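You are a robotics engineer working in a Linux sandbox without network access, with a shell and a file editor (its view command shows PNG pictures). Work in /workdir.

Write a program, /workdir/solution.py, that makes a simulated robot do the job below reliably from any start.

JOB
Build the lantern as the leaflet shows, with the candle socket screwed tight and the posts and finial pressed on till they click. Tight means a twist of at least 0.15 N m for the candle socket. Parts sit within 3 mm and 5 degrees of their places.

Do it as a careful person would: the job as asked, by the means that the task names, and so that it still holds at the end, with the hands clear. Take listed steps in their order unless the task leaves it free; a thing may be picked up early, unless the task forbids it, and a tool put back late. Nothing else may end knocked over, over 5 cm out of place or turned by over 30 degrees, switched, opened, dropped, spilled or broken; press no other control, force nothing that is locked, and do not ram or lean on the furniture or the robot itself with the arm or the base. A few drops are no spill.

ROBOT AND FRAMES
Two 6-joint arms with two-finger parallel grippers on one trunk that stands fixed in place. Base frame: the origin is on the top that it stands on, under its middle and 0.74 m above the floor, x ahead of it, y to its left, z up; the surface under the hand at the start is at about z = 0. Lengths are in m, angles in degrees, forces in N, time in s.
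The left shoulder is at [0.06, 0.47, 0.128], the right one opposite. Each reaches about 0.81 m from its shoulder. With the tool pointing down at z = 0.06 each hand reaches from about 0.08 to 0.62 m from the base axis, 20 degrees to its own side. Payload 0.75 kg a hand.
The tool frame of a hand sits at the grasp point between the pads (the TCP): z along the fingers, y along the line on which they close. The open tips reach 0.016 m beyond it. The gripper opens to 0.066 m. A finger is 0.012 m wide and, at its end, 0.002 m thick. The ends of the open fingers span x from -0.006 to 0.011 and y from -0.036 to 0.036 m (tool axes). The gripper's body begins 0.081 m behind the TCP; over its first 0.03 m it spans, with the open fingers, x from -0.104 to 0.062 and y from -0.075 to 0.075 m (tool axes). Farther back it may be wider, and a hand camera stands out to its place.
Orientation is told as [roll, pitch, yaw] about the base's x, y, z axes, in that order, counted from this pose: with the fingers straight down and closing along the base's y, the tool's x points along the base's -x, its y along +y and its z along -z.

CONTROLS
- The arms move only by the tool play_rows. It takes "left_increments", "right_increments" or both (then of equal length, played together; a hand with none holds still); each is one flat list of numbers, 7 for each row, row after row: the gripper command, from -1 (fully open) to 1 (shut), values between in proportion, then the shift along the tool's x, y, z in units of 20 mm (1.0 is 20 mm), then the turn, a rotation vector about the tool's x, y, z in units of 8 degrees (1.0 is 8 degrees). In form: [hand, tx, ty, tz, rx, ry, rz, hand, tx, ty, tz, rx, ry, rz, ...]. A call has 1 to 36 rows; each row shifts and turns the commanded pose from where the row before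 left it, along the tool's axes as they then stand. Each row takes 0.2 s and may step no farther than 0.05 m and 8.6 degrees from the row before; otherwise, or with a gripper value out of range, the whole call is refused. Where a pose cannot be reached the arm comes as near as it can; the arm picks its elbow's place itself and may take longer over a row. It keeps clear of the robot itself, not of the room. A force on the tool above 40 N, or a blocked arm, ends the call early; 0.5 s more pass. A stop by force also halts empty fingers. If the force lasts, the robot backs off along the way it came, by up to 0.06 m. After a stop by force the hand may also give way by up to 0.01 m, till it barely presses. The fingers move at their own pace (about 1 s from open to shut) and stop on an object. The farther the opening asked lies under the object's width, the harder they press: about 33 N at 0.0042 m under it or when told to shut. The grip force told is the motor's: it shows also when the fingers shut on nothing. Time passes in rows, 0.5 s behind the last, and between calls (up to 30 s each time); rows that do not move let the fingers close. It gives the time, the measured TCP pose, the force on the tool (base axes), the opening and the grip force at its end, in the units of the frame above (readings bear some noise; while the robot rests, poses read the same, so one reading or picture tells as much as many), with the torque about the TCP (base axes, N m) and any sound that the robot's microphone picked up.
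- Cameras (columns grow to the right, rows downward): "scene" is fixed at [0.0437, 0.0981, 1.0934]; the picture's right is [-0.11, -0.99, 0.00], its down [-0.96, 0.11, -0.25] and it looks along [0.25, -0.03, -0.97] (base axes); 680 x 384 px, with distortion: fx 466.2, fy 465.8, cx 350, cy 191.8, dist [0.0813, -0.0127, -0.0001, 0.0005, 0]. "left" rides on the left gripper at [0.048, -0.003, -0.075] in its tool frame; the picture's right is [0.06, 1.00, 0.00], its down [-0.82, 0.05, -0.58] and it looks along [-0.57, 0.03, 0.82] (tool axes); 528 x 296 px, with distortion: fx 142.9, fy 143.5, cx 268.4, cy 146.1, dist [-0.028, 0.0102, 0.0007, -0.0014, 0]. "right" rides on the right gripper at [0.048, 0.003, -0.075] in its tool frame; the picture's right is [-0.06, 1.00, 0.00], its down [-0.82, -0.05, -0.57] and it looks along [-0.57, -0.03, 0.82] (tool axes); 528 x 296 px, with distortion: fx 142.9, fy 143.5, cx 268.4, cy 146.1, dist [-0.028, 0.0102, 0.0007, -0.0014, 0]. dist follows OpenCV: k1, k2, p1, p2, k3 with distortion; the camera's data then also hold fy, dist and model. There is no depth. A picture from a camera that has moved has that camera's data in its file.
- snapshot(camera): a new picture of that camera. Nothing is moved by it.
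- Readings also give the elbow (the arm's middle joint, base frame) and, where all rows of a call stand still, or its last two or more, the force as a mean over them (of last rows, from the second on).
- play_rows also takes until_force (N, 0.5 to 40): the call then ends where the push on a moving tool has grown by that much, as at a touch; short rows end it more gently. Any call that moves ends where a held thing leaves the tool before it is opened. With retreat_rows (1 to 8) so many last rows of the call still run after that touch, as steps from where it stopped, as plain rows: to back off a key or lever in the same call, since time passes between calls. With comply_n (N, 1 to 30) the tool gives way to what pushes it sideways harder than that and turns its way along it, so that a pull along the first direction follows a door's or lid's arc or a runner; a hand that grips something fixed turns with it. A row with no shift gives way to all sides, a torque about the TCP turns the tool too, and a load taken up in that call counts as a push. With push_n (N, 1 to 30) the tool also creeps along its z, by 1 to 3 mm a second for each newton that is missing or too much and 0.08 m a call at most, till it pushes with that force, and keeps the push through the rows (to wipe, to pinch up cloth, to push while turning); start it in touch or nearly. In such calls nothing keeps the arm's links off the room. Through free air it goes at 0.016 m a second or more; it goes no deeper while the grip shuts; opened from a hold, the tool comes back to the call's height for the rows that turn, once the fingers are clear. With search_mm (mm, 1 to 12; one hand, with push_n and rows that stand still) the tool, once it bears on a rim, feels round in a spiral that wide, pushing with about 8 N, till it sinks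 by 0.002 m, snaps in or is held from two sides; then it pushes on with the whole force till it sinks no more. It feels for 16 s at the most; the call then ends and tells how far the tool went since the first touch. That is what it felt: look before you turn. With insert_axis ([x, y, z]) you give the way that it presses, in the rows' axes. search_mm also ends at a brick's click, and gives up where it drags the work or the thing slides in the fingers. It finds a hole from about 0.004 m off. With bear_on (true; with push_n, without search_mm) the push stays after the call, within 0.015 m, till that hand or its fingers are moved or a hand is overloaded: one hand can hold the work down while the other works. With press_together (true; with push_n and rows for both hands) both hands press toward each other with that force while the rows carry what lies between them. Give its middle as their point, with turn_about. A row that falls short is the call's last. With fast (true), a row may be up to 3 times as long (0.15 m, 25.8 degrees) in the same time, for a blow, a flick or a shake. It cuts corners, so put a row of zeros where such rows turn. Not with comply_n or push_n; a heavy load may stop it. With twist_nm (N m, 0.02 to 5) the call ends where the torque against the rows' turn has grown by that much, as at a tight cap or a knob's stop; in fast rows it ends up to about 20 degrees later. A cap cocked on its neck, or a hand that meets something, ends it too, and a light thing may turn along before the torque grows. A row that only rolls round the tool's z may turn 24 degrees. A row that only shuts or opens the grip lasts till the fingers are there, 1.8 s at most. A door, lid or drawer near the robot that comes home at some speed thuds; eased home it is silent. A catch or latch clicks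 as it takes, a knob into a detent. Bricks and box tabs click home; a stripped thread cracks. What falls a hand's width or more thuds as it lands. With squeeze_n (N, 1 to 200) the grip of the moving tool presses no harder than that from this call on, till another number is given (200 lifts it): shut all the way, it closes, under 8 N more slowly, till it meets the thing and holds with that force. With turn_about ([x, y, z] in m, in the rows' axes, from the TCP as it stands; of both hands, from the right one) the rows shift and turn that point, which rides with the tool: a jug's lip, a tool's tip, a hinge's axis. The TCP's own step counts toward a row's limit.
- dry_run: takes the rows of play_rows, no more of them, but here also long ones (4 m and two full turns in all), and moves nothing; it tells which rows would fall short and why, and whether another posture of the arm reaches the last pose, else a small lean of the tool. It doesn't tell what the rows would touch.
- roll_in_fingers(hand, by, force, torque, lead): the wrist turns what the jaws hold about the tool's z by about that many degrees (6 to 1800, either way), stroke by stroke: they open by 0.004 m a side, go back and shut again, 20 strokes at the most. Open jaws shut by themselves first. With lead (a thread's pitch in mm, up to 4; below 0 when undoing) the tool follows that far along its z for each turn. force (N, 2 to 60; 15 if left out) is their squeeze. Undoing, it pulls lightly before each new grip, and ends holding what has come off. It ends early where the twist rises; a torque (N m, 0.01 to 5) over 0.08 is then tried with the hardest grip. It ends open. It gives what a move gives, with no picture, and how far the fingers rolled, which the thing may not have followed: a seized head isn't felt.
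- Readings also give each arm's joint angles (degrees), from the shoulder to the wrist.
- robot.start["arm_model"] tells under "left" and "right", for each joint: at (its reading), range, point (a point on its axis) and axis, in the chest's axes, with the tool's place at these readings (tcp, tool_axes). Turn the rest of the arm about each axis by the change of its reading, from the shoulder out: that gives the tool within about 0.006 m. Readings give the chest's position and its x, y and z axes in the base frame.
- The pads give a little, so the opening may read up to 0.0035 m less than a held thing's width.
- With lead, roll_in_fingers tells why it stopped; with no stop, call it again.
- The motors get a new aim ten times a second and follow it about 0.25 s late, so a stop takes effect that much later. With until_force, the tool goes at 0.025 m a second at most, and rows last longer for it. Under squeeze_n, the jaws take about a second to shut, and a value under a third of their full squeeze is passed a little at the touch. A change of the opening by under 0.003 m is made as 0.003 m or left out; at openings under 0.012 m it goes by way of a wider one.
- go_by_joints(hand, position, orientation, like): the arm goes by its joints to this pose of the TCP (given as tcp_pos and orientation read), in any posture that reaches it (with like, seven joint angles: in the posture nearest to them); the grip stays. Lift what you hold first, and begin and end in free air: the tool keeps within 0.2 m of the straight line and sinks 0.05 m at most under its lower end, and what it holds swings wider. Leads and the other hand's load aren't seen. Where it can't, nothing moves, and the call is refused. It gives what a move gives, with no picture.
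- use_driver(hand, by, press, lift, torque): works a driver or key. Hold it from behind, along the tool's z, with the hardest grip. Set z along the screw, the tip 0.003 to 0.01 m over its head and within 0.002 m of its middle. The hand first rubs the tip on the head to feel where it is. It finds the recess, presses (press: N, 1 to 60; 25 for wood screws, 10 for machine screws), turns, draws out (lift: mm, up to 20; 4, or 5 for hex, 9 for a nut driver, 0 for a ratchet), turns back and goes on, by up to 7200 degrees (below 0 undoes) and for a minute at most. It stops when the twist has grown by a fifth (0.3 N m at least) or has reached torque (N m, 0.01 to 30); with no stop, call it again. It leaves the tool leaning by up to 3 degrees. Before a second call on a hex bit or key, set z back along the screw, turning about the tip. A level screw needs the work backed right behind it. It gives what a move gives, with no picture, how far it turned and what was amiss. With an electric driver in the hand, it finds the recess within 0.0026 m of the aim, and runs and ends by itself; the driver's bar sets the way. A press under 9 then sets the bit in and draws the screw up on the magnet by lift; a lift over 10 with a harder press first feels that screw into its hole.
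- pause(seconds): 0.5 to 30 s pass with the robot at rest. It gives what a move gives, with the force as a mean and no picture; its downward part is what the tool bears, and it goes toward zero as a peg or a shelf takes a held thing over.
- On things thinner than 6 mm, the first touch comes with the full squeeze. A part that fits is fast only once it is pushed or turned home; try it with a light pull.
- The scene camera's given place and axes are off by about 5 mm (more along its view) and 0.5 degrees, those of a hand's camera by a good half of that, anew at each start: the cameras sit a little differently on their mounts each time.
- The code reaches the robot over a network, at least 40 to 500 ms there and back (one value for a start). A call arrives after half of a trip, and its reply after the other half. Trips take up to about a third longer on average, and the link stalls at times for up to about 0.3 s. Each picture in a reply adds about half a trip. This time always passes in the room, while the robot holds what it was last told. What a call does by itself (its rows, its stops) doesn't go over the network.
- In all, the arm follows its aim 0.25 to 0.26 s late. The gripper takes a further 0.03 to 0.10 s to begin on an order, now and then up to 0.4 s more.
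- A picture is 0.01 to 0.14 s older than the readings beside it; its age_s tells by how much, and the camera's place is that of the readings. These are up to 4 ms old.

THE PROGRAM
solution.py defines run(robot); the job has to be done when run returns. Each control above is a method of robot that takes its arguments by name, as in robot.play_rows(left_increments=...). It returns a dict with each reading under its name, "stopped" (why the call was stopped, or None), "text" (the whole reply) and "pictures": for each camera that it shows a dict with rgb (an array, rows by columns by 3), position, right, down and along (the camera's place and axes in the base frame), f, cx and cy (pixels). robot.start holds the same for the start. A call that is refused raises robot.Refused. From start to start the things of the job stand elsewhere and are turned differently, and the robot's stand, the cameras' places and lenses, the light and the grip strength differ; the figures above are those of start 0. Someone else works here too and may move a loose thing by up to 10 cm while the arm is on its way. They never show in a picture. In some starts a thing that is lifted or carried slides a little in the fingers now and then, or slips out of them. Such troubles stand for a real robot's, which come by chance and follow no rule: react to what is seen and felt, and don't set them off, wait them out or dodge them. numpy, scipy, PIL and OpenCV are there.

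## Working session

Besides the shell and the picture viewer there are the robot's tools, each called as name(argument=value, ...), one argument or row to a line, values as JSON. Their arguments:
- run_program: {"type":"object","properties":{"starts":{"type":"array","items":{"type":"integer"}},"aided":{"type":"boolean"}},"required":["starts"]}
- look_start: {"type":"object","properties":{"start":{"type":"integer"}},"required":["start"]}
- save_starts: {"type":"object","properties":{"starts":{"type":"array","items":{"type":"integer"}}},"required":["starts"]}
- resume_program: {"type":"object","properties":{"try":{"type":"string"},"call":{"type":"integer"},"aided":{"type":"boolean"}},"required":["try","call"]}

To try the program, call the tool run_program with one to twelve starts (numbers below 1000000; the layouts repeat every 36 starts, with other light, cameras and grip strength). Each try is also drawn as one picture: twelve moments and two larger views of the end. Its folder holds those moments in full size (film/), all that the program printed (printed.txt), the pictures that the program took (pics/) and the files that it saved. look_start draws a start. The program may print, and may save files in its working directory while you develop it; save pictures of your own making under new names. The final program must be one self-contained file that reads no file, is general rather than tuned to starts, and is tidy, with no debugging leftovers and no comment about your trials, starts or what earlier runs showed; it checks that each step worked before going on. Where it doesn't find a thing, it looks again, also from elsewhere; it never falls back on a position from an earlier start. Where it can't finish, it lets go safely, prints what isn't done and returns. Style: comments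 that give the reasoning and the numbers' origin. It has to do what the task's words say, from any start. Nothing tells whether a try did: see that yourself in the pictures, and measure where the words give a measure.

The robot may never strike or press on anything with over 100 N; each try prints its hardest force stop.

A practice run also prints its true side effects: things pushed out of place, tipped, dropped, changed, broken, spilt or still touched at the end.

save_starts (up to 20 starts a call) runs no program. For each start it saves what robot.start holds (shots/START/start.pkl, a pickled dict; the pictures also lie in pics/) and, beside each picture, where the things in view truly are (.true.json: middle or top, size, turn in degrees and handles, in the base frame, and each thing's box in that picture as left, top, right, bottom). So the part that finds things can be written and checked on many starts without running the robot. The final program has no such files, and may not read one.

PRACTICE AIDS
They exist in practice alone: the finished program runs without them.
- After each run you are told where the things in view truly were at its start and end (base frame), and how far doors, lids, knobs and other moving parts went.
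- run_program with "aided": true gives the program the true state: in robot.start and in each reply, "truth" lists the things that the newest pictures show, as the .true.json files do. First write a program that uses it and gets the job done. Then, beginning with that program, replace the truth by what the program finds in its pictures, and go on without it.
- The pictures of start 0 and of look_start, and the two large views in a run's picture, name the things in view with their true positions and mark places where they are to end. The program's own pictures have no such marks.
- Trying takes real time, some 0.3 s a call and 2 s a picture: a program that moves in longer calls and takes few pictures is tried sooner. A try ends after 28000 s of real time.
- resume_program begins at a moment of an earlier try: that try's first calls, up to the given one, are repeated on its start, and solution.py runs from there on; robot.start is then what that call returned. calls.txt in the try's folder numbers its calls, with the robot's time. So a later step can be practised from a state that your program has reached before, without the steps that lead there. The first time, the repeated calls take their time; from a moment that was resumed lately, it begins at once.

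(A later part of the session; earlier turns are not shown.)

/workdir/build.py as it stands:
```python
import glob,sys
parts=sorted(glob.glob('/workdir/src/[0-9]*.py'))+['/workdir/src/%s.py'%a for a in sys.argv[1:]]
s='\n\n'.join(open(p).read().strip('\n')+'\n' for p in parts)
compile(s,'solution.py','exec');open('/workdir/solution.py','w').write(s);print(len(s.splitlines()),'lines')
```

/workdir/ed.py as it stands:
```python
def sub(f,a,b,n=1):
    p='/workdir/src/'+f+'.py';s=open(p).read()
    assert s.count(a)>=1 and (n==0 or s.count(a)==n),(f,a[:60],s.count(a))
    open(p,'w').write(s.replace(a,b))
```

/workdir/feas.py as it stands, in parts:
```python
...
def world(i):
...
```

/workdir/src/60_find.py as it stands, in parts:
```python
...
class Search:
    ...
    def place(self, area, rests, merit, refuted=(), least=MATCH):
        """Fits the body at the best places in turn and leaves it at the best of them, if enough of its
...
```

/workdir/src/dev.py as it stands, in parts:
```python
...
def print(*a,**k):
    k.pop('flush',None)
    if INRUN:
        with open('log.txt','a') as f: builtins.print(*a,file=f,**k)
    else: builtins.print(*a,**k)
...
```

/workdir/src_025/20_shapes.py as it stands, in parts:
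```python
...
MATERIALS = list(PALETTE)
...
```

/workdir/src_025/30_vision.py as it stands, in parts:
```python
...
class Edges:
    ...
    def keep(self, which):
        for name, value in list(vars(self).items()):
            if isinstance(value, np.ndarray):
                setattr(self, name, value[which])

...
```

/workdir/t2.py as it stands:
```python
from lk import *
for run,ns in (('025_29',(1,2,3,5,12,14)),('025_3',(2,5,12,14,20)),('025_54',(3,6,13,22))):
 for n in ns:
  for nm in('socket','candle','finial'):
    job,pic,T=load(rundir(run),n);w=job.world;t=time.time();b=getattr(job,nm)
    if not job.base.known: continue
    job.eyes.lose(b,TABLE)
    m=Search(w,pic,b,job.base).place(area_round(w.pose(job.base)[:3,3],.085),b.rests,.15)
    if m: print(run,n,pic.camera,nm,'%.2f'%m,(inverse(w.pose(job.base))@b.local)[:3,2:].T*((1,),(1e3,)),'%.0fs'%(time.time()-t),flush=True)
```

```bash
cd /workdir; cat src/30_vision.py
```

```text
# ---------------------------------------------------------------------------------- pictures

class Picture:
    def __init__(self, camera, data):
        self.camera = camera
        left, _, right = np.linalg.svd(np.array([data["right"], data["down"], data["along"]]).T)
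        self.given = pose(data["position"], left @ right)
        self.focal = np.array([data["f"], data.get("fy", data["f"])])
        self.centre = np.array([data["cx"], data["cy"]])
        self.dist = np.array(data.get("dist", [0] * 5), float)
        self.rgb = np.asarray(data["rgb"], np.float32)
        self.light = (self.rgb / 255) ** 2.2    # a blurred edge is symmetric in light, not in levels
        self.size = np.array(self.rgb.shape[1::-1])
        self.tint = self.tints(0.6)

    def tints(self, blur):
        """The three colour measures of the palette. Their steps across an edge do not depend on the
        light's strength or cast; the 12 keeps the grain of dark pixels from counting as colour."""
        r, g, b = np.moveaxis(np.log(cv2.GaussianBlur(self.rgb, (0, 0), blur) + 12), 2, 0)
        return np.dstack([g, r - g, g - b])

    def pixels(self, points):
        """Where points given in the camera's frame show."""
        x, y = np.moveaxis(points[..., :2] / np.maximum(points[..., 2:], 1e-3), -1, 0)
        r2 = np.minimum(x * x + y * y, 6)
        k1, k2, p1, p2, k3 = self.dist
        gain = 1 + r2 * (k1 + r2 * (k2 + r2 * k3))
        return np.stack([x * gain + 2 * p1 * x * y + p2 * (r2 + 2 * x * x),
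                         y * gain + p1 * (r2 + 2 * y * y) + 2 * p2 * x * y], -1) * self.focal + self.centre

    def rays(self, pixels):
        """Unit directions of pixels, in the camera's frame."""
        matrix = np.array([[self.focal[0], 0, self.centre[0]], [0, self.focal[1], self.centre[1]], [0, 0, 1]])
        flat = cv2.undistortPointsIter(np.asarray(pixels, float).reshape(-1, 1, 2), matrix, self.dist,
                                       None, None, (cv2.TERM_CRITERIA_COUNT, 12, 0)).reshape(-1, 2)
        return unit(np.c_[flat, np.ones(len(flat))])

    def inside(self, pixels, margin=4):
        return ((pixels > margin) & (pixels < self.size - 1 - margin)).all(axis=-1)


def sample(image, pixels, mode=cv2.INTER_LINEAR):
    """Values of an image at a two-dimensional array of pixels."""
    return cv2.remap(image, pixels.astype(np.float32), None, mode, borderMode=cv2.BORDER_REPLICATE)


def step_tests():
    """For each pair of materials, the weights that turn the colour step between them into 1 and no
    step into 0 (Fisher's discriminant), and whether the two differ enough to tell its sign."""
    step = MEANS[:, None] - MEANS[None]
    covariance = np.eye(3) * (SPREADS[:, None] ** 2 + SPREADS[None] ** 2)[..., None]
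    covariance[0] += np.outer(SHADE, SHADE)
    covariance[1:, 0] += np.outer(SHADE, SHADE)
    weights = np.linalg.solve(covariance, step[..., None])[..., 0]
    distinct = (weights * step).sum(axis=2)
    signed = distinct > 1.6**2
    # Shade only darkens, so the candle's top is the brighter even against things of nearly its colour.
    top, alike = MATERIALS.index("lit wax"), [MATERIALS.index("table"), MATERIALS.index("wax")]
    signed[top, alike] = signed[alike, top] = True
    return weights / np.maximum(distinct, 1e-6)[..., None], signed


STEP_WEIGHTS, STEP_SIGNED = step_tests()


def first_hits(scene, eye, rays, shrink=0.0):
    """Distance to and material of what each ray meets first among (shape, pose) pairs."""
    depth, material = np.full(len(rays), np.inf), np.zeros(len(rays), int)
    for shape, frame in scene:
        offset = frame[:3, 3] - eye
        near = np.flatnonzero(np.linalg.norm(np.cross(rays, offset), axis=1) < shape.radius)
        if len(near):
            d, m = shape.cast(-offset @ frame[:3, :3], rays[near] @ frame[:3, :3], shrink)
            closer = d < depth[near]
            depth[near[closer]], material[near[closer]] = d[closer], m[closer]
    return depth, material


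def hidden(scene, eye, points, margin=0.01):
    """The share of some points that lie more than a margin behind something."""
    depth = first_hits(scene, eye, unit(points - eye))[0]
    return np.sum(depth < np.linalg.norm(points - eye, axis=1) - margin) / max(len(points), 1)


class Edges:
    """The edges that a picture should show of some shapes that move as one, with the colour step
    expected at each. The parts are (shape, pose on the frame) pairs; they may hide each other."""
    SIDE = 1.25     # px to either side of an edge at which its colours are read: just past the blur

    def __init__(self, picture, camera, parts, frame, scene, margin=4):
        self.picture = picture
        eye, outlines = camera[:3, 3], []
        scene = scene + [(shape, frame @ local) for shape, local in parts]
        for index, (shape, local) in enumerate(parts):
            seen_from = carry(inverse(frame @ local), eye)
            step = 2.5 * max(np.linalg.norm(seen_from) - shape.radius / 2, 0.07) / picture.focal[0]
            points, along, lines = shape.outline(seen_from, step)
            outlines.append((carry(local, points), along @ local[:3, :3].T, lines * len(parts) + index))
        self.local, self.along, self.line = map(np.concatenate, zip(*outlines))
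        self.project(camera, frame)
        self.keep(picture.inside(self.pixel, margin) & (self.seen[:, 2] > 0.015) & (self.stretch > 0.25))
        if len(self):
            rays = carry(frame, self.local) - eye
            self.keep(first_hits(scene, eye, unit(rays), 0.3 * MM)[0] > np.linalg.norm(rays, axis=1))
        self.signed, self.weights = np.zeros(len(self), bool), np.zeros((len(self), 3))
        self.crease, self.between = self.signed, np.zeros((len(self), 2), int)
        if len(self):
            sides = np.vstack([self.pixel + self.SIDE * self.normal, self.pixel - self.SIDE * self.normal])
            a, b = first_hits(scene, eye, picture.rays(sides) @ camera[:3, :3].T)[1].reshape(2, -1)
            self.signed, self.weights, self.crease = STEP_SIGNED[a, b], STEP_WEIGHTS[a, b], a == b
            self.between = np.c_[a, b]
            usable = np.zeros(len(self), bool)
            for index, (shape, _) in enumerate(parts):
                vague = [MATERIALS.index("robot")] + [kind for kind in shape.materials if MATERIALS[kind] in MOTLEY]
                usable |= ((self.line % len(parts) == index) & np.isin(self.between, shape.materials).any(axis=1)
                           & ~np.isin(self.between, vague).any(axis=1) & (shape.creases | ~self.crease))
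            self.keep(usable)

    def __len__(self):
        return len(self.local)

    def keep(self, which):
        for name, value in list(vars(self).items()):
            if isinstance(value, np.ndarray):
                setattr(self, name, value[which])

    def worth(self):
        """What each point counts. Those on one line err alike, so a line counts as six at most."""
        return np.minimum(6 / np.bincount(self.line)[self.line], 1)

    def project(self, camera, frame):
        """Pixels and normals of the edges, and how the pixels move with a twist of the shape."""
        relative = inverse(camera) @ frame
        self.seen = carry(relative, self.local)
        self.pixel = self.picture.pixels(self.seen)
        slope = np.stack([self.picture.pixels(self.seen + 1e-5 * axis) - self.pixel
                          for axis in camera[:3, :3]], axis=2) / 1e-5
        arm = self.local @ frame[:3, :3].T
        self.motion = np.concatenate([slope, np.cross(arm[:, None], slope)], axis=2)
        tangent = np.einsum("nij,nj->ni", slope, self.along @ frame[:3, :3].T)
        self.stretch = np.linalg.norm(tangent, axis=1) * self.seen[:, 2] / self.picture.focal[0]
        self.normal = unit(tangent)[:, ::-1] * (-1, 1)

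    def response(self, tint, pixels, side):
        """How much of the expected step shows (1 is all) for rows of trial pixels, one per edge."""
        step = sample(tint, pixels + side * self.normal) - sample(tint, pixels - side * self.normal)
        # Where the sign is unknown, a step of a fifth in brightness or a tenth in hue counts in full.
        plain = np.linalg.norm(step * (5, 10, 8), axis=2)
        return np.where(self.signed, (step * self.weights).sum(axis=2), plain)

    def score(self, tint, pixels, side):
        full = np.where(self.signed, 1.0, np.where(self.crease, 0.3, 0.7)) * self.worth()
        return np.clip(self.response(tint, pixels, side), -0.3, 1) @ full / full.sum()

    def likeness(self, tint, covered, pixels, side):
        """A score for a search far and wide, for which both sides of an edge must also have their
        materials' colours. The tint is taken against the table's; covered pixels count as a miss."""
        merit = np.clip(self.response(tint, pixels, side), 0, 1)
        for sign, material in zip((1, -1), self.between.T):
            # The blur mixes about a quarter of the other side in.
            spread = np.hypot(SPREADS[material], 0.25 * (MEANS[self.between[:, 0]] - MEANS[self.between[:, 1]]))
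            off = (sample(tint, pixels + sign * side * self.normal) - MEANS[material]) / spread
            shade = SHADE / spread * (material == 0)[:, None]
            explained = np.maximum((off * shade).sum(axis=2), 0) ** 2 / (1 + np.square(shade).sum(axis=1))
            merit *= np.clip(1.5 - (np.square(off).sum(axis=2) - explained) / 10, 0, 1)
        counts = np.where(self.crease, 0.3, 1)
        return (merit * (sample(covered, pixels, cv2.INTER_NEAREST) == 0)) @ counts / counts.sum()

    def measure(self, reach):
        """Offset in px of each edge along its normal, to a fraction of a pixel, and the trust in it."""
        offsets = np.arange(-reach - 0.75, reach + 0.76, 0.25)
        line = self.pixel + offsets[:, None, None] * self.normal
        across = 0.7 * self.normal[:, ::-1] * (1, -1)
        light = sum(sample(self.picture.light, line + k * across, cv2.INTER_CUBIC) for k in (-1, 0, 1)) / 3
        slope = np.linalg.norm(light[4:] - light[:-4], axis=2)
        levels = 255 * np.maximum(light, 0) ** (1 / 2.2)
        contrast = np.linalg.norm(levels[5:-1] - levels[1:-5], axis=2)
        peak = (slope[1:-1] >= slope[:-2]) & (slope[1:-1] > slope[2:])
        offsets = offsets[3:-3]
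        trust = np.clip(self.response(self.picture.tint, line[3:-3], self.SIDE) / 0.6, 0, 1) * peak
        trust *= np.clip(contrast / 8, 0, 1)        # the grain alone makes slopes of 2 to 4 levels
        best = (trust * np.sqrt(contrast) * np.exp(-(offsets[:, None] / reach) ** 2)).argmax(axis=0)
        each = np.arange(len(self))
        before, top, after = (slope[best + k, each] for k in range(3))
        fine = 0.125 * (before - after) / np.minimum(before - 2 * top + after, -1e-9)
        return offsets[best] + np.clip(fine, -0.2, 0.2), trust[best, each]


# ---------------------------------------------------------------------------------- what is where

# Between flat pads a part can slide along them and swivel, but hardly anything else.
SLIDING = np.array([1 * MM, 0.1 * MM, 1 * MM, 0.1 * DEG, 1.0 * DEG, 0.1 * DEG])
MATCH = 0.55        # the share of its edges that must match for a thing to count as seen


def seen(share):
    return share is not None and share >= MATCH


class Body:
    """A thing with a pose relative to its parent: the table (None), a hand, or another body."""

    def __init__(self, name, shape, block, rests, turned=False, slender=False, wobble=0.15, rough=0):
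        self.name, self.shape, self.block = name, shape, block
        self.rests = rests      # the poses in which it can lie, each with the turn after which it repeats
        self.turned = turned    # whether it is round where it is gripped
        self.slender = slender  # whether the hand that holds it sees it end-on
        self.wobble = wobble    # how far, in degrees, it can rock between the pads
        self.rough = rough      # how far, in mm, it may differ from its shape with all that is on it
        self.parent, self.local = None, None        # no pose until it is found
        self.haze = Shape()     # the room to keep out of until then
        self.fast = False       # whether it has become one with its parent

    @property
    def known(self):
        return self.local is not None and (not isinstance(self.parent, Body) or self.parent.known)

    @property
    def large(self):
        return self.shape.radius > 0.07 and not self.slender

    @property
    def flat(self):
        return self.slender and np.ptp(self.shape.corners, axis=0).min() < 5 * MM

    @property
    def root(self):
        return self.parent.root if isinstance(self.parent, Body) else self

    @property
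    def give(self):
        """The ways in which it can move unseen, each by about a millimetre."""
        if self.parent in HANDS:
            return SLIDING + self.wobble * DEG * np.array([0, 0, 0, 1, 0, 1])
        if self.slender and self.parent and not self.parent.rough:
            return doubt(0.3, 0.1, 0.2, 1)      # in the lantern's grooves
        return doubt(1, 1, 1) if self.parent else doubt(1, 0, 0.1 / self.shape.radius, 0)


class World:
    """A Kalman filter over the poses of the things and the errors of arms and cameras."""
    # Joint offsets that turn the hand by the told 2 to 6 degrees; the wrist's are the largest.
    OFFSET = np.array([1.0, 0.8, 0.8, 2.2, 1.5, 2.2]) * DEG
    # Each arm as a whole also stands a few millimetres off its told place.
    FOOT = np.array([4 * MM, 3 * MM, 2 * MM, 0.25 * DEG, 0.25 * DEG, 0.05 * DEG])
    # What fixed offsets do not explain (sag and play); it is forgotten as the arm moves on.
    PLAY = np.array([0.7 * MM] * 3 + [0.2 * DEG] * 3)
    MOUNT = np.array([3 * MM] * 3 + [0.3 * DEG] * 3)
    SCENE = np.array([5 * MM, 5 * MM, 10 * MM] + [0.5 * DEG] * 3)

    def __init__(self, start):
        self.state, self.spread = np.zeros(0), np.zeros((0, 0))
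        self.bodies = {}
        self.random = np.random.default_rng(0)
        self.offset, self.foot, self.play, self.mount, self.seat, self.joints, self.width = ({} for _ in range(7))
        for hand in HANDS:
            self.offset[hand], self.foot[hand] = self.grow(self.OFFSET), self.grow(self.FOOT)
            self.play[hand], self.mount[hand] = self.grow(self.PLAY), self.grow(self.MOUNT)
            self.seat[hand] = inverse(read_pose(start, hand)) @ Picture(hand, start["pictures"][hand]).given
            self.joints[hand] = solve(hand, read_pose(start, hand))
            self.width[hand] = start[hand + "_width"]
        self.mount["scene"], self.slack = self.grow(self.SCENE), self.grow(np.zeros(6))
        self.seat["scene"] = Picture("scene", start["pictures"]["scene"]).given
        self.stand, self.limbs = stand_shape(), limb_shapes()
        self.barred = {hand: [] for hand in HANDS}      # joints to which an arm would not go

    def grow(self, sigma):
        count = len(self.state)
        self.state, self.spread = np.pad(self.state, (0, 6)), np.pad(self.spread, (0, 6))
        self.spread[count:, count:] = np.diag(np.square(sigma))
        return slice(count, count + 6)

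    def add(self, name, shape, *rests, **traits):
        self.bodies[name] = Body(name, shape, self.grow(np.zeros(6)), rests, **traits)
        return self.bodies[name]

    def save(self):
        return self.state.copy(), self.spread.copy(), [(body, body.parent, body.local) for body in self.bodies.values()]

    def restore(self, saved):
        self.state, self.spread = saved[0].copy(), saved[1].copy()
        for body, parent, local in saved[2]:
            body.parent, body.local = parent, local

    def put(self, body, local, sigma, parent=None):
        """Starts a body's pose afresh."""
        body.local, body.parent = local, parent
        self.spread[body.block], self.spread[:, body.block] = 0, 0
        self.loosen(body, sigma)

    def spot(self, body, frame, sigma, camera):
        """Starts a body's pose afresh, on the table where a camera shows it. If that camera is off,
        the body is off with it."""
        self.put(body, frame, sigma)
        camera = self.camera(camera)
        slopes, ray = self.relative((frame, 0), camera)[:3], frame[:3, 3] - camera[0][:3, 3]
        change = np.eye(len(self.state))
        change[body.block][:3] -= slopes - np.outer(ray / ray[2], slopes[2])
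        self.spread = change @ self.spread @ change.T

    def loosen(self, body, sigma):
        """Allows for a shift and a turn, in the parent's axes; what a hand holds turns about the grip."""
        root = (lever(body.local[:3, 3]) if body.parent in HANDS else np.eye(6)) * sigma
        self.spread[body.block, body.block] += root @ root.T

    def read_joints(self, hand, joints):
        kept = np.exp(-np.abs(joints - self.joints[hand]).sum() / (40 * DEG))
        self.joints[hand], block = joints, self.play[hand]
        self.state[block] *= kept
        self.spread[block] *= kept
        self.spread[:, block] *= kept
        self.spread[block, block] += np.diag(self.PLAY**2) * (1 - kept**2)

    def footing(self, hand):
        return nudged(pose(SHOULDER[hand]), self.state[self.foot[hand]]) @ pose(-SHOULDER[hand])

    def locate(self, thing):
        """True pose of a body, a hand's tool or the table, and how it twists with the state."""
        slopes = np.zeros((6, len(self.state)))
        if thing is None:
            return np.eye(4), slopes
        if thing in HANDS:
            joints = self.joints[thing] + self.state[self.offset[thing]]
            tool = self.footing(thing) @ forward(thing, joints)
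            slopes[:, self.offset[thing]], slopes[:, self.play[thing]] = jacobian(thing, joints), np.eye(6)
            slopes[:, self.foot[thing]] = lever(tool[:3, 3] - SHOULDER[thing])
            return nudged(tool, self.state[self.play[thing]]), slopes
        return self.riding(thing.parent, thing.local, thing.block)

    def riding(self, parent, local, block):
        carrier, slopes = self.locate(parent)
        frame = carrier @ local
        slopes = lever(frame[:3, 3] - carrier[:3, 3]) @ slopes
        slopes[:, block] += both(carrier[:3, :3])
        return frame, slopes

    def camera(self, name):
        block = self.mount[name]
        return self.riding(name if name in HANDS else None, nudged(self.seat[name], self.state[block]), block)

    def pose(self, thing):
        return self.locate(thing)[0]

    def relative(self, thing, other):
        """Slopes of one (pose, slopes) pair's twist against another's, in the base frame's axes."""
        return thing[1] - lever(thing[0][:3, 3] - other[0][:3, 3]) @ other[1]

    def hand_over(self, body, parent, sigma):
        """Gives a body a new parent where it now is; sigma is how far it may shift as that happens."""
        own, carrier = self.locate(body), self.locate(parent)
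        change = np.eye(len(self.state))
        change[body.block] = both(carrier[0][:3, :3].T) @ self.relative(own, carrier)
        self.spread = change @ self.spread @ change.T
        body.local, body.parent = inverse(carrier[0]) @ own[0], parent
        self.loosen(body, sigma)

    def clasp(self, body, hand, grip):
        """Gives a body to the hand that has shut on it. The pads centre it and square it to
        themselves, to within its wobble; along them it stays where it was seen to be."""
        before, meant = inverse(self.pose(hand)) @ self.pose(body), inverse(grip)
        rolled = np.zeros(6)
        if body.turned:
            meant = meant @ pose(axes=turn(2, spin_of(meant[:3, :3].T @ before[:3, :3])[2]))
            rolled[3:] = meant[:3, 2] * 1.5 * DEG
        off = before @ inverse(meant)
        self.put(body, pose(off[:3, 3] * (1, 0, 1), turn(1, spin_of(off[:3, :3])[1])) @ meant, np.zeros(6), hand)
        self.loosen(body, body.give)
        rolled = lever(body.local[:3, 3]) @ rolled
        self.spread[body.block, body.block] += np.outer(rolled, rolled)

    def correct(self, change):
        self.state += change
        for body in self.bodies.values():
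            if body.local is not None:
                body.local = nudged(body.local, change[body.block])

    def joints_for(self, hand, tool):
        """The joint readings at which the tool truly has this pose."""
        play, tool = self.state[self.play[hand]], np.array(tool)
        tool[..., :3, :3] = spin(-play[3:]) @ tool[..., :3, :3]
        tool[..., :3, 3] -= play[:3]
        return solve(hand, inverse(self.footing(hand)) @ tool) - self.state[self.offset[hand]]

    def bars(self, hand, joints):
        """Which of some rows of joints lie near those to which the arm would not go."""
        return (np.abs(joints[..., None, :] - np.reshape(self.barred[hand], (-1, 6))).max(axis=-1) < 12 * DEG).any(axis=-1)

    def links(self, hand, joints):
        return self.footing(hand) @ links(hand, joints + self.state[self.offset[hand]])

    def arm(self, hand, joints):
        """An arm's parts as (shape, pose) pairs."""
        return list(zip((*self.limbs, hand_shape(round(self.width[hand], 3))), self.links(hand, joints)))

    def load(self, hand):
        return next((body for body in self.bodies.values() if body.parent == hand and body.local is not None), None)

    def lost(self):
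        return [body for body in self.bodies.values() if not body.known]

    def family(self, body, local=np.eye(4)):
        """A body and all that rides on it, each with its pose on that body."""
        return [(body, local)] + [member for child in self.bodies.values() if child.parent is body and child.local is not None
                                  for member in self.family(child, local @ child.local)]

    def scene(self, arms=HANDS, without=()):
        """All that can hide or hinder something, as (shape, pose) pairs."""
        things = [(body.shape, self.pose(body)) if body.known else (body.haze, np.eye(4))
                  for body in self.bodies.values() if body not in without]
        for hand in arms:
            things += self.arm(hand, self.joints[hand])
        return things + [(self.stand, np.eye(4))]

    def search(self, edges, covariance):
        """The twist within the uncertainty at which the edges match best. Wide steps on a blurred
        picture come first, then ever finer ones round the best trials."""
        values, vectors = np.linalg.eigh(covariance)
        root = vectors * np.sqrt(np.maximum(values, 0))
        motion = edges.motion @ root
        wander = np.sqrt(np.square(motion).sum(axis=(1, 2)).mean())
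        if wander < 0.7:
            return np.zeros(6)
        best, scale = np.zeros((1, 6)), 1.3
        while True:
            count = int(np.clip(60 * wander**2, 300, 5000)) if len(best) == 1 else 500
            trials = best[np.arange(count) % len(best)] + scale * self.random.normal(size=(count, 6))
            trials = np.vstack([best, trials])
            coarse = scale * wander > 3
            tint = edges.picture.tints(1.2) if coarse else edges.picture.tint
            pixels = edges.pixel + np.einsum("nij,tj->tni", motion, trials)
            merit = edges.score(tint, pixels, 2.0 if coarse else edges.SIDE) - 0.008 * np.square(trials).sum(axis=1)
            best = trials[np.argsort(-merit)[:10]]
            scale *= 0.5
            if scale * wander < 0.3:
                return root @ best[0]

    def slacken(self, body, camera, rough):
        """Allows for what one view gets wrong. A camera that sees its own hand's load end-on errs by
        most of a millimetre on how that has slid, and by half a degree on how it has swivelled."""
        root = np.diag(rough * doubt(1, 0.3, 0.5))
        if body.parent == camera and body.slender:
            root = both(self.pose(camera)[:3, :3]) @ lever(body.local[:3, 3]) * SLIDING * np.repeat((0.8, 0.4), 3)
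        self.state[self.slack], self.spread[self.slack], self.spread[:, self.slack] = 0, 0, 0
        self.spread[self.slack, self.slack] = root @ root.T

    def observe(self, picture, body, whole=False, least=MATCH, arms=HANDS):
        """Fits a body's edges to a picture and, if they match, lets the filter learn from it. What
        is fast on it counts too, and with whole also what stands loose on it. Returns the share of
        edges that matched, or None if too little of the body is in view."""
        def view():
            camera, own = self.camera(picture.camera), self.locate(body)
            slopes = self.relative(own, camera)
            slopes[:, self.slack] = np.eye(6)
            return camera[0], nudged(own[0], self.state[self.slack]), slopes

        def visible(camera, frame):
            return Edges(picture, camera, [(member.shape, local) for member, local in parts], frame,
                         self.scene(arms, [member for member, _ in parts]))

        rough = max(body.rough, whole)
        parts = [(member, local) for member, local in self.family(body) if member is body or member.fast or rough]
        self.slacken(body, picture.camera, rough)
        camera, frame, slopes = view()
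        edges = visible(camera, frame)
        if np.sum(~edges.crease) < 10:
            return None
        saved = self.save()
        covariance = slopes @ self.spread @ slopes.T + 1e-13 * np.eye(6)
        edges.keep(self.random.permutation(len(edges))[:150])
        total = self.spread @ slopes.T @ np.linalg.solve(covariance, self.search(edges, covariance))
        self.correct(total)
        camera, frame, slopes = view()
        edges = visible(camera, frame)
        share = 0.0
        for reach in (2.5, 2.0, 1.5, 1.5) if np.sum(~edges.crease) >= 10 else ():
            offset, trust = edges.measure(reach)
            rows = np.einsum("ni,nij->nj", edges.normal, edges.motion)
            covariance = slopes @ self.spread @ slopes.T + 1e-13 * np.eye(6)
            # An edge point is good to 0.3 px and the shapes to 0.15 mm; 40 points count at most.
            trust = trust * np.where(edges.crease, 0.4, 1)
            worth = trust * edges.worth()
            weight = worth / (0.3**2 + (0.15 * MM * picture.focal[0] / edges.seen[:, 2]) ** 2) / max(1, worth.sum() / 40)
            twist = np.zeros(6)
            for _ in range(4):
                robust = weight / (1 + ((offset - rows @ twist) / (0.25 * reach)) ** 2)
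                information = rows.T @ (robust[:, None] * rows)
                pull = np.linalg.solve(np.eye(6) + information @ covariance,
                                       rows.T @ (robust * (offset + rows @ slopes @ total)))
                twist = covariance @ pull - slopes @ total
            change = self.spread @ slopes.T @ pull - total
            total = total + change
            self.correct(change)
            share = np.average((np.abs(offset - rows @ twist) < 0.8) & (trust > 0.35), weights=edges.worth() * ~edges.crease)
            camera, frame, slopes = view()
            edges.project(camera, frame)
        # A fit over 6 sigma from what was known is taken for a false match.
        if share < least or pull @ covariance @ pull > 36:
            self.restore(saved)
            return min(share, 0.99 * least)
        gain = self.spread @ slopes.T
        self.spread = self.spread - gain @ np.linalg.solve(np.eye(6) + information @ covariance, information) @ gain.T
        self.spread = (self.spread + self.spread.T) / 2
        return share

    def track(self, pictures, body, whole=False):
        """Observes a body that may have jumped; what is held may also have slid or swivelled a long way.
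        A wider search finds false matches more easily, so it only counts where it is clearly the
        better in all the pictures together. Returns the best share among them."""
        before = self.save()
        views = [(picture, self.observe(picture, body, whole)) for picture in pictures]
        pictures, shares = ([view[k] for view in views if view[1] is not None] for k in (0, 1))
        best, bar, leaps = self.save(), sum(shares) + 0.17, [(4, 0, 0.8)]
        if body.parent in HANDS:
            leaps += [(9, 0, 0.8)] + [(4, side * angle, 0.6) for angle in (10, 19, 28, 37) for side in (1, -1)]
        for (jump, swivel, good), order in itertools.product(leaps, [pictures, pictures[::-1]][:len(pictures)]):
            if min(shares) < good:
                self.restore(before)
                body.local = pose(axes=turn(1, swivel * DEG)) @ body.local
                self.loosen(body, jump * body.give)
                wider = [self.observe(picture, body, whole) or 0 for picture in order]
                if sum(wider) > bar and max(wider) > 0.65:
                    best, bar, shares = self.save(), sum(wider), wider
        self.restore(best)
        return max(shares, default=None)


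def read_pose(reply, hand):
    axes = Rotation.from_euler("xyz", reply[hand + "_orientation"], degrees=True).as_matrix()
    return pose(reply[hand + "_tcp_pos"], axes @ FINGERS_DOWN)
```

```bash
cd /workdir; cat src/20_shapes.py
```

```text
# ---------------------------------------------------------------------------------- shapes

class Shape:
    """Convex pieces, each of one material. Sizes are given in mm."""

    def __init__(self, creases=False):
        self.creases = creases      # whether edges within one material show well enough to use
        self.planes, self.materials, self.corners, self.radius = [], [], np.zeros((0, 3)), 0.0
        self.lines, self.rings, self.cones = [], [], []
        self.bulk = []              # (middle, half sizes) of what the arms have to keep clear of
        self.spots = None           # points on and round a plain face, and which of them are on it

    def piece(self, material, corners):
        corners = np.asarray(corners, float) * MM
        planes = ConvexHull(corners).equations
        self.planes.append(planes[np.unique(planes.round(5), axis=0, return_index=True)[1]])
        self.materials.append(MATERIALS.index(material))
        self.corners = np.vstack([self.corners, corners])
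        self.radius = np.linalg.norm(self.corners, axis=1).max()
        return self

    def box(self, material, half, low, high, at=(0, 0), top=None, lid=None):
        """A block, or with the half sizes of its top a stump of a pyramid; lid is its top's own material."""
        signs = np.array([(1, 1), (-1, 1), (-1, -1), (1, -1)])
        foot = np.c_[signs * half + at, [low] * 4]
        head = np.c_[signs * (half if top is None else top) + at, [high] * 4]
        self.lines += list(zip(head * MM, np.roll(head, 1, 0) * MM))
        if high - low > 0.5:        # anything thinner is a mark on a face: a hole or a groove
            self.lines += list(zip(foot * MM, np.roll(foot, 1, 0) * MM)) + list(zip(foot * MM, head * MM))
        if lid:
            self.piece(lid, np.vstack([head - 0.1 * UP, head + 0.05 * UP]))
        return self.piece(material, np.vstack([foot, head]))

    def lathe(self, material, profile, at=(0, 0)):
        """A turned piece from (radius, height) pairs, bottom up."""
        around = np.arange(16) * np.pi / 8
        for (r0, z0), (r1, z1) in zip(profile, profile[1:]):
            if z1 > z0:
                self.piece(material, [(at[0] + r * np.cos(a), at[1] + r * np.sin(a), z)
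                                      for r, z in ((r0, z0), (r1, z1)) for a in around])
            if z1 - z0 > 0.5:
                self.cones.append(np.array([*at, r0, z0, r1, z1]) * MM)
        flat = profile[-1][1] - profile[0][1] <= 0.5
        for r, z in profile[-1 if flat else 0:]:
            ring = np.array([*at, r, z]) * MM
            self.rings = [other for other in self.rings if np.abs(other - ring).max() > 0.2 * MM] + [ring]
        return self

    def bowl(self, material, section):
        """A hollow turned wall from its section: inner foot, inner rim, outer rim, outer foot."""
        for start in np.arange(16) * np.pi / 8:
            self.piece(material, [(1.01 * r * np.cos(a), 1.01 * r * np.sin(a), z)
                                  for r, z in section for a in (start, start + np.pi / 8)])
        self.rings += [np.array([0, 0, r, z]) * MM for r, z in section[2:]]
        self.cones.append(np.array([0, 0, *section[3], *section[2]]) * MM)
        return self

    def fills(self, half, low, high, at=(0, 0)):
        """Room that the shape takes up: a block, or for a single half size a cylinder."""
        self.bulk.append((np.array([*at, (low + high) / 2]) * MM, np.append(half, (high - low) / 2) * MM))
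        return self

    def plain(self, low, high):
        """Spreads points 12 mm apart between two corners, over a face and a little past its edges."""
        spots = np.array(list(itertools.product(*(np.arange(a, b + 1, 12) for a, b in zip(low, high))))) * MM
        self.spots = spots, np.any([(spots @ planes[:, :3].T + planes[:, 3]).max(axis=1) < 0 for planes in self.planes], axis=0)
        return self

    def padded(self, margin):
        self.bulk = [(middle, half + margin) for middle, half in self.bulk]
        return self

    def outline(self, eye, step):
        """Points about a step apart on all edges as seen from the eye, with their directions and
        the number of the line, or quarter of a ring, that each lies on."""
        lines = list(self.lines)
        for x, y, r0, z0, r1, z1 in self.cones:
            off = eye[:2] - (x, y)
            cosine = (r0 + (r1 - r0) * (eye[2] - z0) / (z1 - z0)) / (np.hypot(*off) + 1e-9)
            if abs(cosine) < 1:
                for a in heading(off) + np.arccos(cosine) * np.array([1, -1]):
                    lines.append([np.array([x + r * np.cos(a), y + r * np.sin(a), z])
                                  for r, z in ((r0, z0), (r1, z1))])
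        points, directions, numbers = [], [], []
        for a, b in lines:
            count = int(np.clip(np.linalg.norm(b - a) / step, 1, 40))
            points.append(a + (np.arange(count)[:, None] + 0.75) / (count + 0.5) * (b - a))
            directions.append(np.tile(unit(b - a), (count, 1)))
            numbers.append(np.full(count, 4 * len(numbers)))
        for x, y, r, z in self.rings:
            count = int(np.clip(2 * np.pi * r / step, 6, 90))
            a = np.arange(count) * 2 * np.pi / count
            points.append(np.c_[x + r * np.cos(a), y + r * np.sin(a), np.full(count, z)])
            directions.append(np.c_[-np.sin(a), np.cos(a), np.zeros(count)])
            numbers.append(4 * len(numbers) + np.arange(count) * 4 // count)
        return np.vstack(points), np.vstack(directions), np.concatenate(numbers)

    def cast(self, eye, rays, shrink=0.0):
        """Distance along each ray to the first piece (infinite for none), and its material."""
        depth, material = np.full(len(rays), np.inf), np.zeros(len(rays), int)
        for planes, kind in zip(self.planes, self.materials):
            height = planes[:, :3] @ eye + planes[:, 3] + shrink
            slope = rays @ planes[:, :3].T
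            crossing = -height / np.where(np.abs(slope) < 1e-9, 1e-9, slope)
            enter = np.where(slope < -1e-9, crossing, 0).max(axis=1)
            leave = np.where(slope < -1e-9, np.inf, crossing).min(axis=1)
            hit = (enter < leave) & (enter < depth)
            depth[hit], material[hit] = enter[hit], kind
        return depth, material


# How each material looks: mean and spread of log green, log red/green and log green/blue, with
# the table's own colour taken off. "robot" is never trusted as a backdrop.
PALETTE = {
    "table": ((0.00, 0.00, 0.00), (0.22, 0.03, 0.07)),
    "mahogany": ((-1.10, 0.47, 0.16), (0.30, 0.12, 0.14)),
    "hole": ((-2.30, 0.40, -0.05), (0.40, 0.22, 0.16)),
    "pine": ((-0.38, 0.22, 0.35), (0.32, 0.07, 0.11)),
    "groove": ((-1.30, 0.32, 0.44), (0.45, 0.11, 0.19)),
    "oak": ((-0.80, 0.31, 0.30), (0.55, 0.08, 0.13)),
    "brass": ((-0.70, 0.31, 0.76), (0.40, 0.09, 0.26)),
    "brass wall": ((-0.95, 0.36, 0.62), (0.55, 0.12, 0.33)),      # mirrors what is round it
    "tin": ((-0.20, 0.02, 0.00), (0.38, 0.06, 0.14)),
    "tin wall": ((-0.55, 0.04, 0.04), (0.35, 0.04, 0.09)),
    "wax": ((-0.02, 0.00, -0.01), (0.25, 0.04, 0.09)),
    "lit wax": ((0.20, -0.01, -0.06), (0.15, 0.04, 0.07)),
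    "red": ((-1.50, 1.30, 0.08), (0.42, 0.30, 0.13)),
    "green": ((-0.60, -0.60, 0.62), (0.36, 0.22, 0.20)),
    "blue": ((-1.08, -0.30, -0.78), (0.28, 0.18, 0.18)),
    "yellow": ((-0.21, 0.17, 1.12), (0.24, 0.07, 0.26)),
    "red glass": ((-1.60, 1.03, 0.07), (0.75, 0.55, 0.16)),
    "green glass": ((-0.80, -0.10, 0.36), (0.50, 0.26, 0.28)),
    "blue glass": ((-1.25, 0.00, -0.48), (0.58, 0.20, 0.35)),
    "yellow glass": ((-0.55, 0.34, 1.09), (0.20, 0.09, 0.48)),
    "shelf": ((-0.70, 0.38, 0.65), (0.45, 0.08, 0.20)),
    "paper": ((0.05, -0.01, -0.14), (0.20, 0.03, 0.05)),
    "finger": ((-1.60, 0.00, -0.10), (0.35, 0.10, 0.15)),
    "print": ((-0.87, 0.15, 0.24), (0.45, 0.25, 0.16)),
    "robot": ((0.00, 0.00, 0.00), (9.00, 9.00, 9.00)),
}
MATERIALS = list(PALETTE)
MEANS, SPREADS = np.array(list(PALETTE.values())).transpose(1, 0, 2)
# In shade the table gets darker and warmer, much like brass or wood; this is a usual measure of it.
SHADE = 0.5 * np.array([-1, 0.16, 0.28])
MOTLEY = ("print", "red glass", "green glass", "blue glass", "yellow glass")

# The parts, measured in the hand cameras' pictures. Each stands upright on its origin, as it does
# in the lantern, except that a post's origin is at its shoulder, over the tenon.
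BASE_TOP, POST_OFFSET = 36 * MM, 55 * MM
CORNERS = ((1, 1), (-1, 1), (-1, -1), (1, -1))


def base_shape(step=18, top=36, stud=2.9, tip=49.4, half=78, hole=7.6, at=55):
    shape = Shape().box("mahogany", half, step, top).box("print", 84, 0, step - 3).box("mahogany", 84, step - 3, step)
    for x, y in CORNERS:
        shape.box("hole", hole, top, top + 0.05, at=(at * x, at * y))
    return shape.lathe("brass", [(stud, top), (stud, tip), (1.5, 52)]).fills((84, 84), 0, 36).fills(3, 36, 52)


def dish_shape(foot=24.1, rim=27.7, high=11, wall=1.3, floor=1.8, inner=22.9, hole=3.6):
    shape = Shape(creases=True).lathe("tin", [(inner, floor - 0.4), (inner, floor)])
    shape.bowl("tin wall", [(inner, floor), (rim - wall, high), (rim, high), (foot, 0)])
    return shape.lathe("table", [(hole, floor), (hole, floor + 0.05)]).fills(27.5, 0, 12)


def socket_shape(stem=8.9, neck=14.2, shoulder=18.9, cup=14.4, high=38.5, bore=10.7):
    shape = Shape().lathe("brass wall", [(stem, 0), (stem, neck), (cup, shoulder), (cup, high - 0.1)])
    shape.lathe("brass", [(cup, high - 0.1), (cup, high)]).lathe("groove", [(bore, high), (bore, high + 0.05)])
    return shape.fills(14.3, 18, 39).fills(9, 0, 18)


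def candle_shape(radius=9.8, high=57):
    shape = Shape().lathe("wax", [(radius, 0), (radius, high - 0.1)])
    return shape.lathe("lit wax", [(radius, high - 0.1), (radius, high)]).fills(10, 0, 61)


def post_shape(half=11.5, high=130.1, peg=4.2, tip=141.7, groove=2.6):
    shape = Shape(creases=True).box("pine", half, 0, high).box("pine", 6.5, -14, 0)
    shape.box("groove", (half + 0.05, groove), 0.1, high - 8).box("groove", (groove, half + 0.05), 0.1, high - 8)
    # The grooves run out into funnels, so their ends show no edge.
    shape.lines = [(a, b) for a, b in shape.lines if a[2] != b[2] or a[2] not in (0.1 * MM, (high - 8) * MM)]
    return shape.lathe("pine", [(peg, high), (peg, high + 5), (1.5, tip)]).fills((11.5, 11.5), 0, 130).fills(5, -14, 141)


def pane_shape(colour, half=47.8, thick=1.95, high=127.8, border=10.8):
    shape = Shape().box(colour + " glass", (half - border, 0.6), border, high - border)
    for side in (1, -1):
        shape.box(colour, (border / 2, thick), 0, high, at=(side * (half - border / 2), 0))
    shape.box(colour, (half - border, thick), 0, border).box(colour, (half - border, thick), high - border, high)
    return shape.fills((48, 2), 0, 128)


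def frame_shape(outer=71.8, inner=40.2, high=12.8, hole=5.4):
    shape = Shape()
    middle, bar = (outer + inner) / 2, (outer - inner) / 2
    for side in (1, -1):
        for half, at in (((outer, bar), (0, side * middle)), ((bar, inner), (side * middle, 0))):
            shape.box("mahogany", half, 0, high, at).fills(half, 0, high, at)
    for x, y in CORNERS:
        shape.lathe("hole", [(hole, high), (hole, high + 0.05)], at=(55 * x, 55 * y))
    return shape


def roof_shape(eaves=66, low=12, ridge=16, high=48, chimney=15.9, cap=67.5, pin=3.7, lip=38):
    shape = Shape(creases=True).box("tin", eaves, low, high, top=ridge).box("tin", lip, 0, low)
    shape.lathe("tin", [(chimney, high), (chimney, cap)]).lathe("brass", [(pin, cap), (pin, 75), (1.2, 79)])
    for half, bottom in ((66, 12), (53, 21), (41, 30), (28, 39)):
        shape.fills((half, half), bottom, bottom + 9)
    return shape.fills((lip, lip), 0, 12).fills(16, 48, 68).fills(4, 68, 79)


def finial_shape(collar=10.7, neck=12, belly=13.8, waist=19.4, upper=10.7, shoulder=29.1, crown=2, high=34):
    profile = [(collar, 0), (collar, neck), (belly, waist), (upper, shoulder), (crown, high)]
    return Shape().lathe("red", profile).fills(14, 0, 34)


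def holder_shape(long=108, wide=24.3, step=6, high=24):
    return Shape().box("oak", (108, 30), 0, step).box("oak", (long, wide), step, high).fills((108, 30), 0, 24)


def rack_shape():
    """The tops of the slots' cheeks catch the light, and look as pale as pine."""
    shape = Shape().box("oak", (40, 90), 0, 8)
    for slot, side in itertools.product(PANE_SLOTS, (1, -1)):
        shape.box("oak", (40, 4.3), 8, 34, at=(0, slot / MM + side * 7.4), lid="pine")
    return shape.fills((40, 90), 0, 34)


def shelves_shape(gap=260, wide=421, deep=215, high=115, slab=14):
    """The two shelves at the back of the table; the origin lies midway between their fronts."""
    shape = Shape().fills((20, 900), 0, 900, at=(deep + 30, 0))     # the wall behind them
    for side in (1, -1):
        at = (deep / 2, side * (gap + wide / 2))
        shape.box("shelf", (deep / 2, wide / 2), high - slab, high, at).fills((deep / 2, wide / 2), 0, high, at)
        for y in np.linspace(gap + 7, gap + wide - 7, 4):
            shape.box("shelf", (deep / 2 - 2, 6), 0, high - slab, at=(deep / 2, side * y))
        shape.fills((45, 140), high, high + 85, at=(105, side * (gap + 280)))   # their tins
    return shape.plain((6, -702, high - 1), (deep, 702, high - 1))


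def leaflet_shape(half=210, high=305):
    shape = Shape().box("paper", (1, half), 0, high).fills((30, half), 0, high, at=(28, 0))
    return shape.plain((0, -half - 30, -18), (0, half + 30, high + 24))


# Where the posts stand along their holder's x and the panes along their rack's y.
POST_SLOTS = np.array([-84, -28, 28, 84]) * MM
PANE_SLOTS = np.array([-69, -23, 23, 69]) * MM


def finger_shape(width, tip=16, near=8.3, far=-1.5, root=-28, flare=7.6, slope=25, side=19.8):
    """The two fingers' sharp edges in the tool frame, which show where the hand camera sits."""
    shape = Shape()
    for s in (1, -1):
        def at(x, y, z):
            return np.array([x, s * (width / MM / 2 + y), z])
        a, b, c, d = at(near, 0, tip), at(far, 0, tip), at(root, flare, -55), at(side, slope, -40)
        shape.piece("finger", [a, b, c, d, at(near, 1.5, tip), at(far, 1.5, tip), at(root, slope, -55)])
        shape.lines += [(a * MM, b * MM), (b * MM, (b + 0.85 * (c - b)) * MM),
                        (at(near, 1.5, tip) * MM, (0.4 * at(near, 1.5, tip) + 0.6 * d) * MM)]
    return shape


ARM_GAP = 12 * MM       # extra room round an arm: between two arms the errors of both add up


@functools.lru_cache(None)
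def hand_shape(width):
    """What the hand hides, with a millimetre or two to spare."""
    shape = Shape()
    for s in (1, -1):
        for sections in (((17.5, -5.5, 7, -0.7, 4), (-40, -25, 20, -0.7, 27), (-58, -33, 22, -0.7, 28)),
                         ((-38, -30, 22, 2, 27), (-47, -33, 29.5, 2, 27.5), (-57, -33, 29.5, 2, 27.5),
                          (-80, -33, 20, 2, 28))):
            shape.piece("robot", [(x, s * (width / MM / 2 + y), z) for z, x0, x1, y0, y1 in sections
                                  for x in (x0, x1) for y in (y0, y1)])
    for half, low, high, x in (((28, 80), -98, -74, -6), ((44, 44), -225, -95, 0), ((40, 30), -138, -88, -80)):
        shape.box("robot", half, low, high, at=(x, 0)).fills(half, low, high, at=(x, 0))
    reach = width / MM / 2
    shape.fills((14, reach + 14), -15, 17).fills((30, reach + 27), -75, -15)
    return shape.fills((22, 14), -110, -66, at=(42, 0)).padded(ARM_GAP)


def limb_shapes():
    """Upper arm and forearm, each in its own frame, stout enough to cover their motors."""
    upper, fore = Shape(), Shape()
    for limb, half, low, high, x in ((upper, (35, 55), -30, 320, 0), (upper, (60, 55), 260, 345, 35),
                                     (fore, (35, 55), -30, 90, 0), (fore, (30, 30), 90, 210, 0),
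                                     (fore, (40, 45), 200, 335, 0)):
        limb.box("robot", half, low, high, at=(x, 0)).fills(half, low, high, at=(x, 0))
    return upper.padded(ARM_GAP), fore.padded(ARM_GAP)


def stand_shape():
    """The arms' feet, the pole between them with its head, and the wall on the right at its nearest."""
    shape = Shape().lathe("robot", [(58, 0), (58, 30), (40, 90)]).fills(58, 0, 90)
    shape.piece("robot", [(x + dx, y, z) for x, z in ((0, 60), (-165, 565)) for dx in (-22, 22) for y in (-20, 20)])
    for y in (470, -470):
        shape.lathe("robot", [(105, 0), (105, 15), (70, 15), (60, 130)], at=(60, y))
        # The robot itself keeps its hands this far from the feet, as dry_run tells.
        shape.box("robot", (60, 45), 0, 50, at=(-60, y)).fills(112, 0, 88, at=(60, y)).fills(64, 0, 155, at=(60, y))
    shape.box("robot", (38, 52), 660, 720, at=(-115, 0)).box("robot", (22, 20), 550, 740, at=(-160, 0))
    for z in range(90, 600, 85):
        shape.fills((38, 22), z, z + 85, at=((18 - z) / 3.06, 0))
    return shape.fills((70, 55), 600, 750, at=(-130, 0)).fills((900, 20), 0, 900, at=(0, -660))
```

```bash
cd /workdir; export OMP_NUM_THREADS=1 OPENBLAS_NUM_THREADS=1 PYTHONPATH=/workdir
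cat > /tmp/e.py <<'EOF'
from ed import sub
sub('60_find','''        edges.keep(self.world.random.permutation(len(edges)))
''','''        if self.base:       # the grain of its dark wood would pass for any edge of unknown sign
            edges.keep(~edges.crease & np.any(edges.between == MATERIALS.index("mahogany"), axis=1))
            edges.signed[:] = True
        edges.keep(self.world.random.permutation(len(edges)))
''')
EOF
python3 /tmp/e.py
python3 build.py dev
timeout 560 python3 -u t2.py 2>&1 | grep -v '^  search' | tail -40
```

```text
2555 lines
Traceback (most recent call last):
  File "/workdir/t2.py", line 1, in <module>
    from lk import *
  File "/workdir/lk.py", line 2, in <module>
    from dev_env import *
  File "/workdir/dev_env.py", line 2, in <module>
    for _f in sorted(_g.glob('/workdir/src/[0-9]*.py')): exec(compile(open(_f).read(),_f,'exec'))
                                                         ~~~~^^^^^^^^^^^^^^^^^^^^^^^^^^^^^^^^^^^^
  File "/workdir/src/10_kin.py", line 16, in <module>
    import cv2
ModuleNotFoundError: No module named 'cv2'
```

```bash
cd /workdir; echo $PYTHONPATH; export OMP_NUM_THREADS=1 OPENBLAS_NUM_THREADS=1
timeout 560 python3 -u t2.py 2>&1 | grep -v '^  search' | tail -40
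```

```text
025_3 5 right socket 0.16 [[ -0.2   0.9   0.3]
 [-38.4 -59.2  44.6]] 2s
```

```bash
cd /workdir; export OMP_NUM_THREADS=1 OPENBLAS_NUM_THREADS=1
cat > /tmp/e.py <<'EOF'
from ed import sub
sub('60_find','''        if np.sum(~edges.crease) < 10:
            return []
        if self.base:       # the grain of its dark wood would pass for any edge of unknown sign
            edges.keep(~edges.crease & np.any(edges.between == MATERIALS.index("mahogany"), axis=1))
            edges.signed[:] = True
''','''        if self.base:       # the grain of its dark wood would pass for any edge of unknown sign
            edges.keep(np.any(edges.between == MATERIALS.index("mahogany"), axis=1))
            edges.signed = ~edges.crease
        if np.sum(~edges.crease) < 10:
            return []
''')
sub('60_find','''.place(top, rests, max(merit, 0.15), refuted) or merit''','''.place(top, rests, max(merit, 0.2), refuted) or merit''')
EOF
python3 /tmp/e.py; python3 build.py dev; timeout 500 python3 mock.py 21 2>&1 | tail -3; rm -rf src_026; cp -r src src_026; python3 -c "print([(n,n%36) for n in (93,99,102,103,104,105,106,107)])"
```

```text
2555 lines
21 dis:l-12(1)-12 soc:l-36(2)54 swl225 can:l0(0)0 pos:l20(0)20 pos:l10(0)10 pos:l0(0)0 pos:l0(0)0 gre:l40(2)40 blu:l40(1)40 red:r40(1)40 yel:l40(3)40 fra:r25(1)D5/5025 roo:r30(2)30 fin:l-8(5)-90 | 813s 228 calls cpu 12
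[(93, 21), (99, 27), (102, 30), (103, 31), (104, 32), (105, 33), (106, 34), (107, 35)]
```

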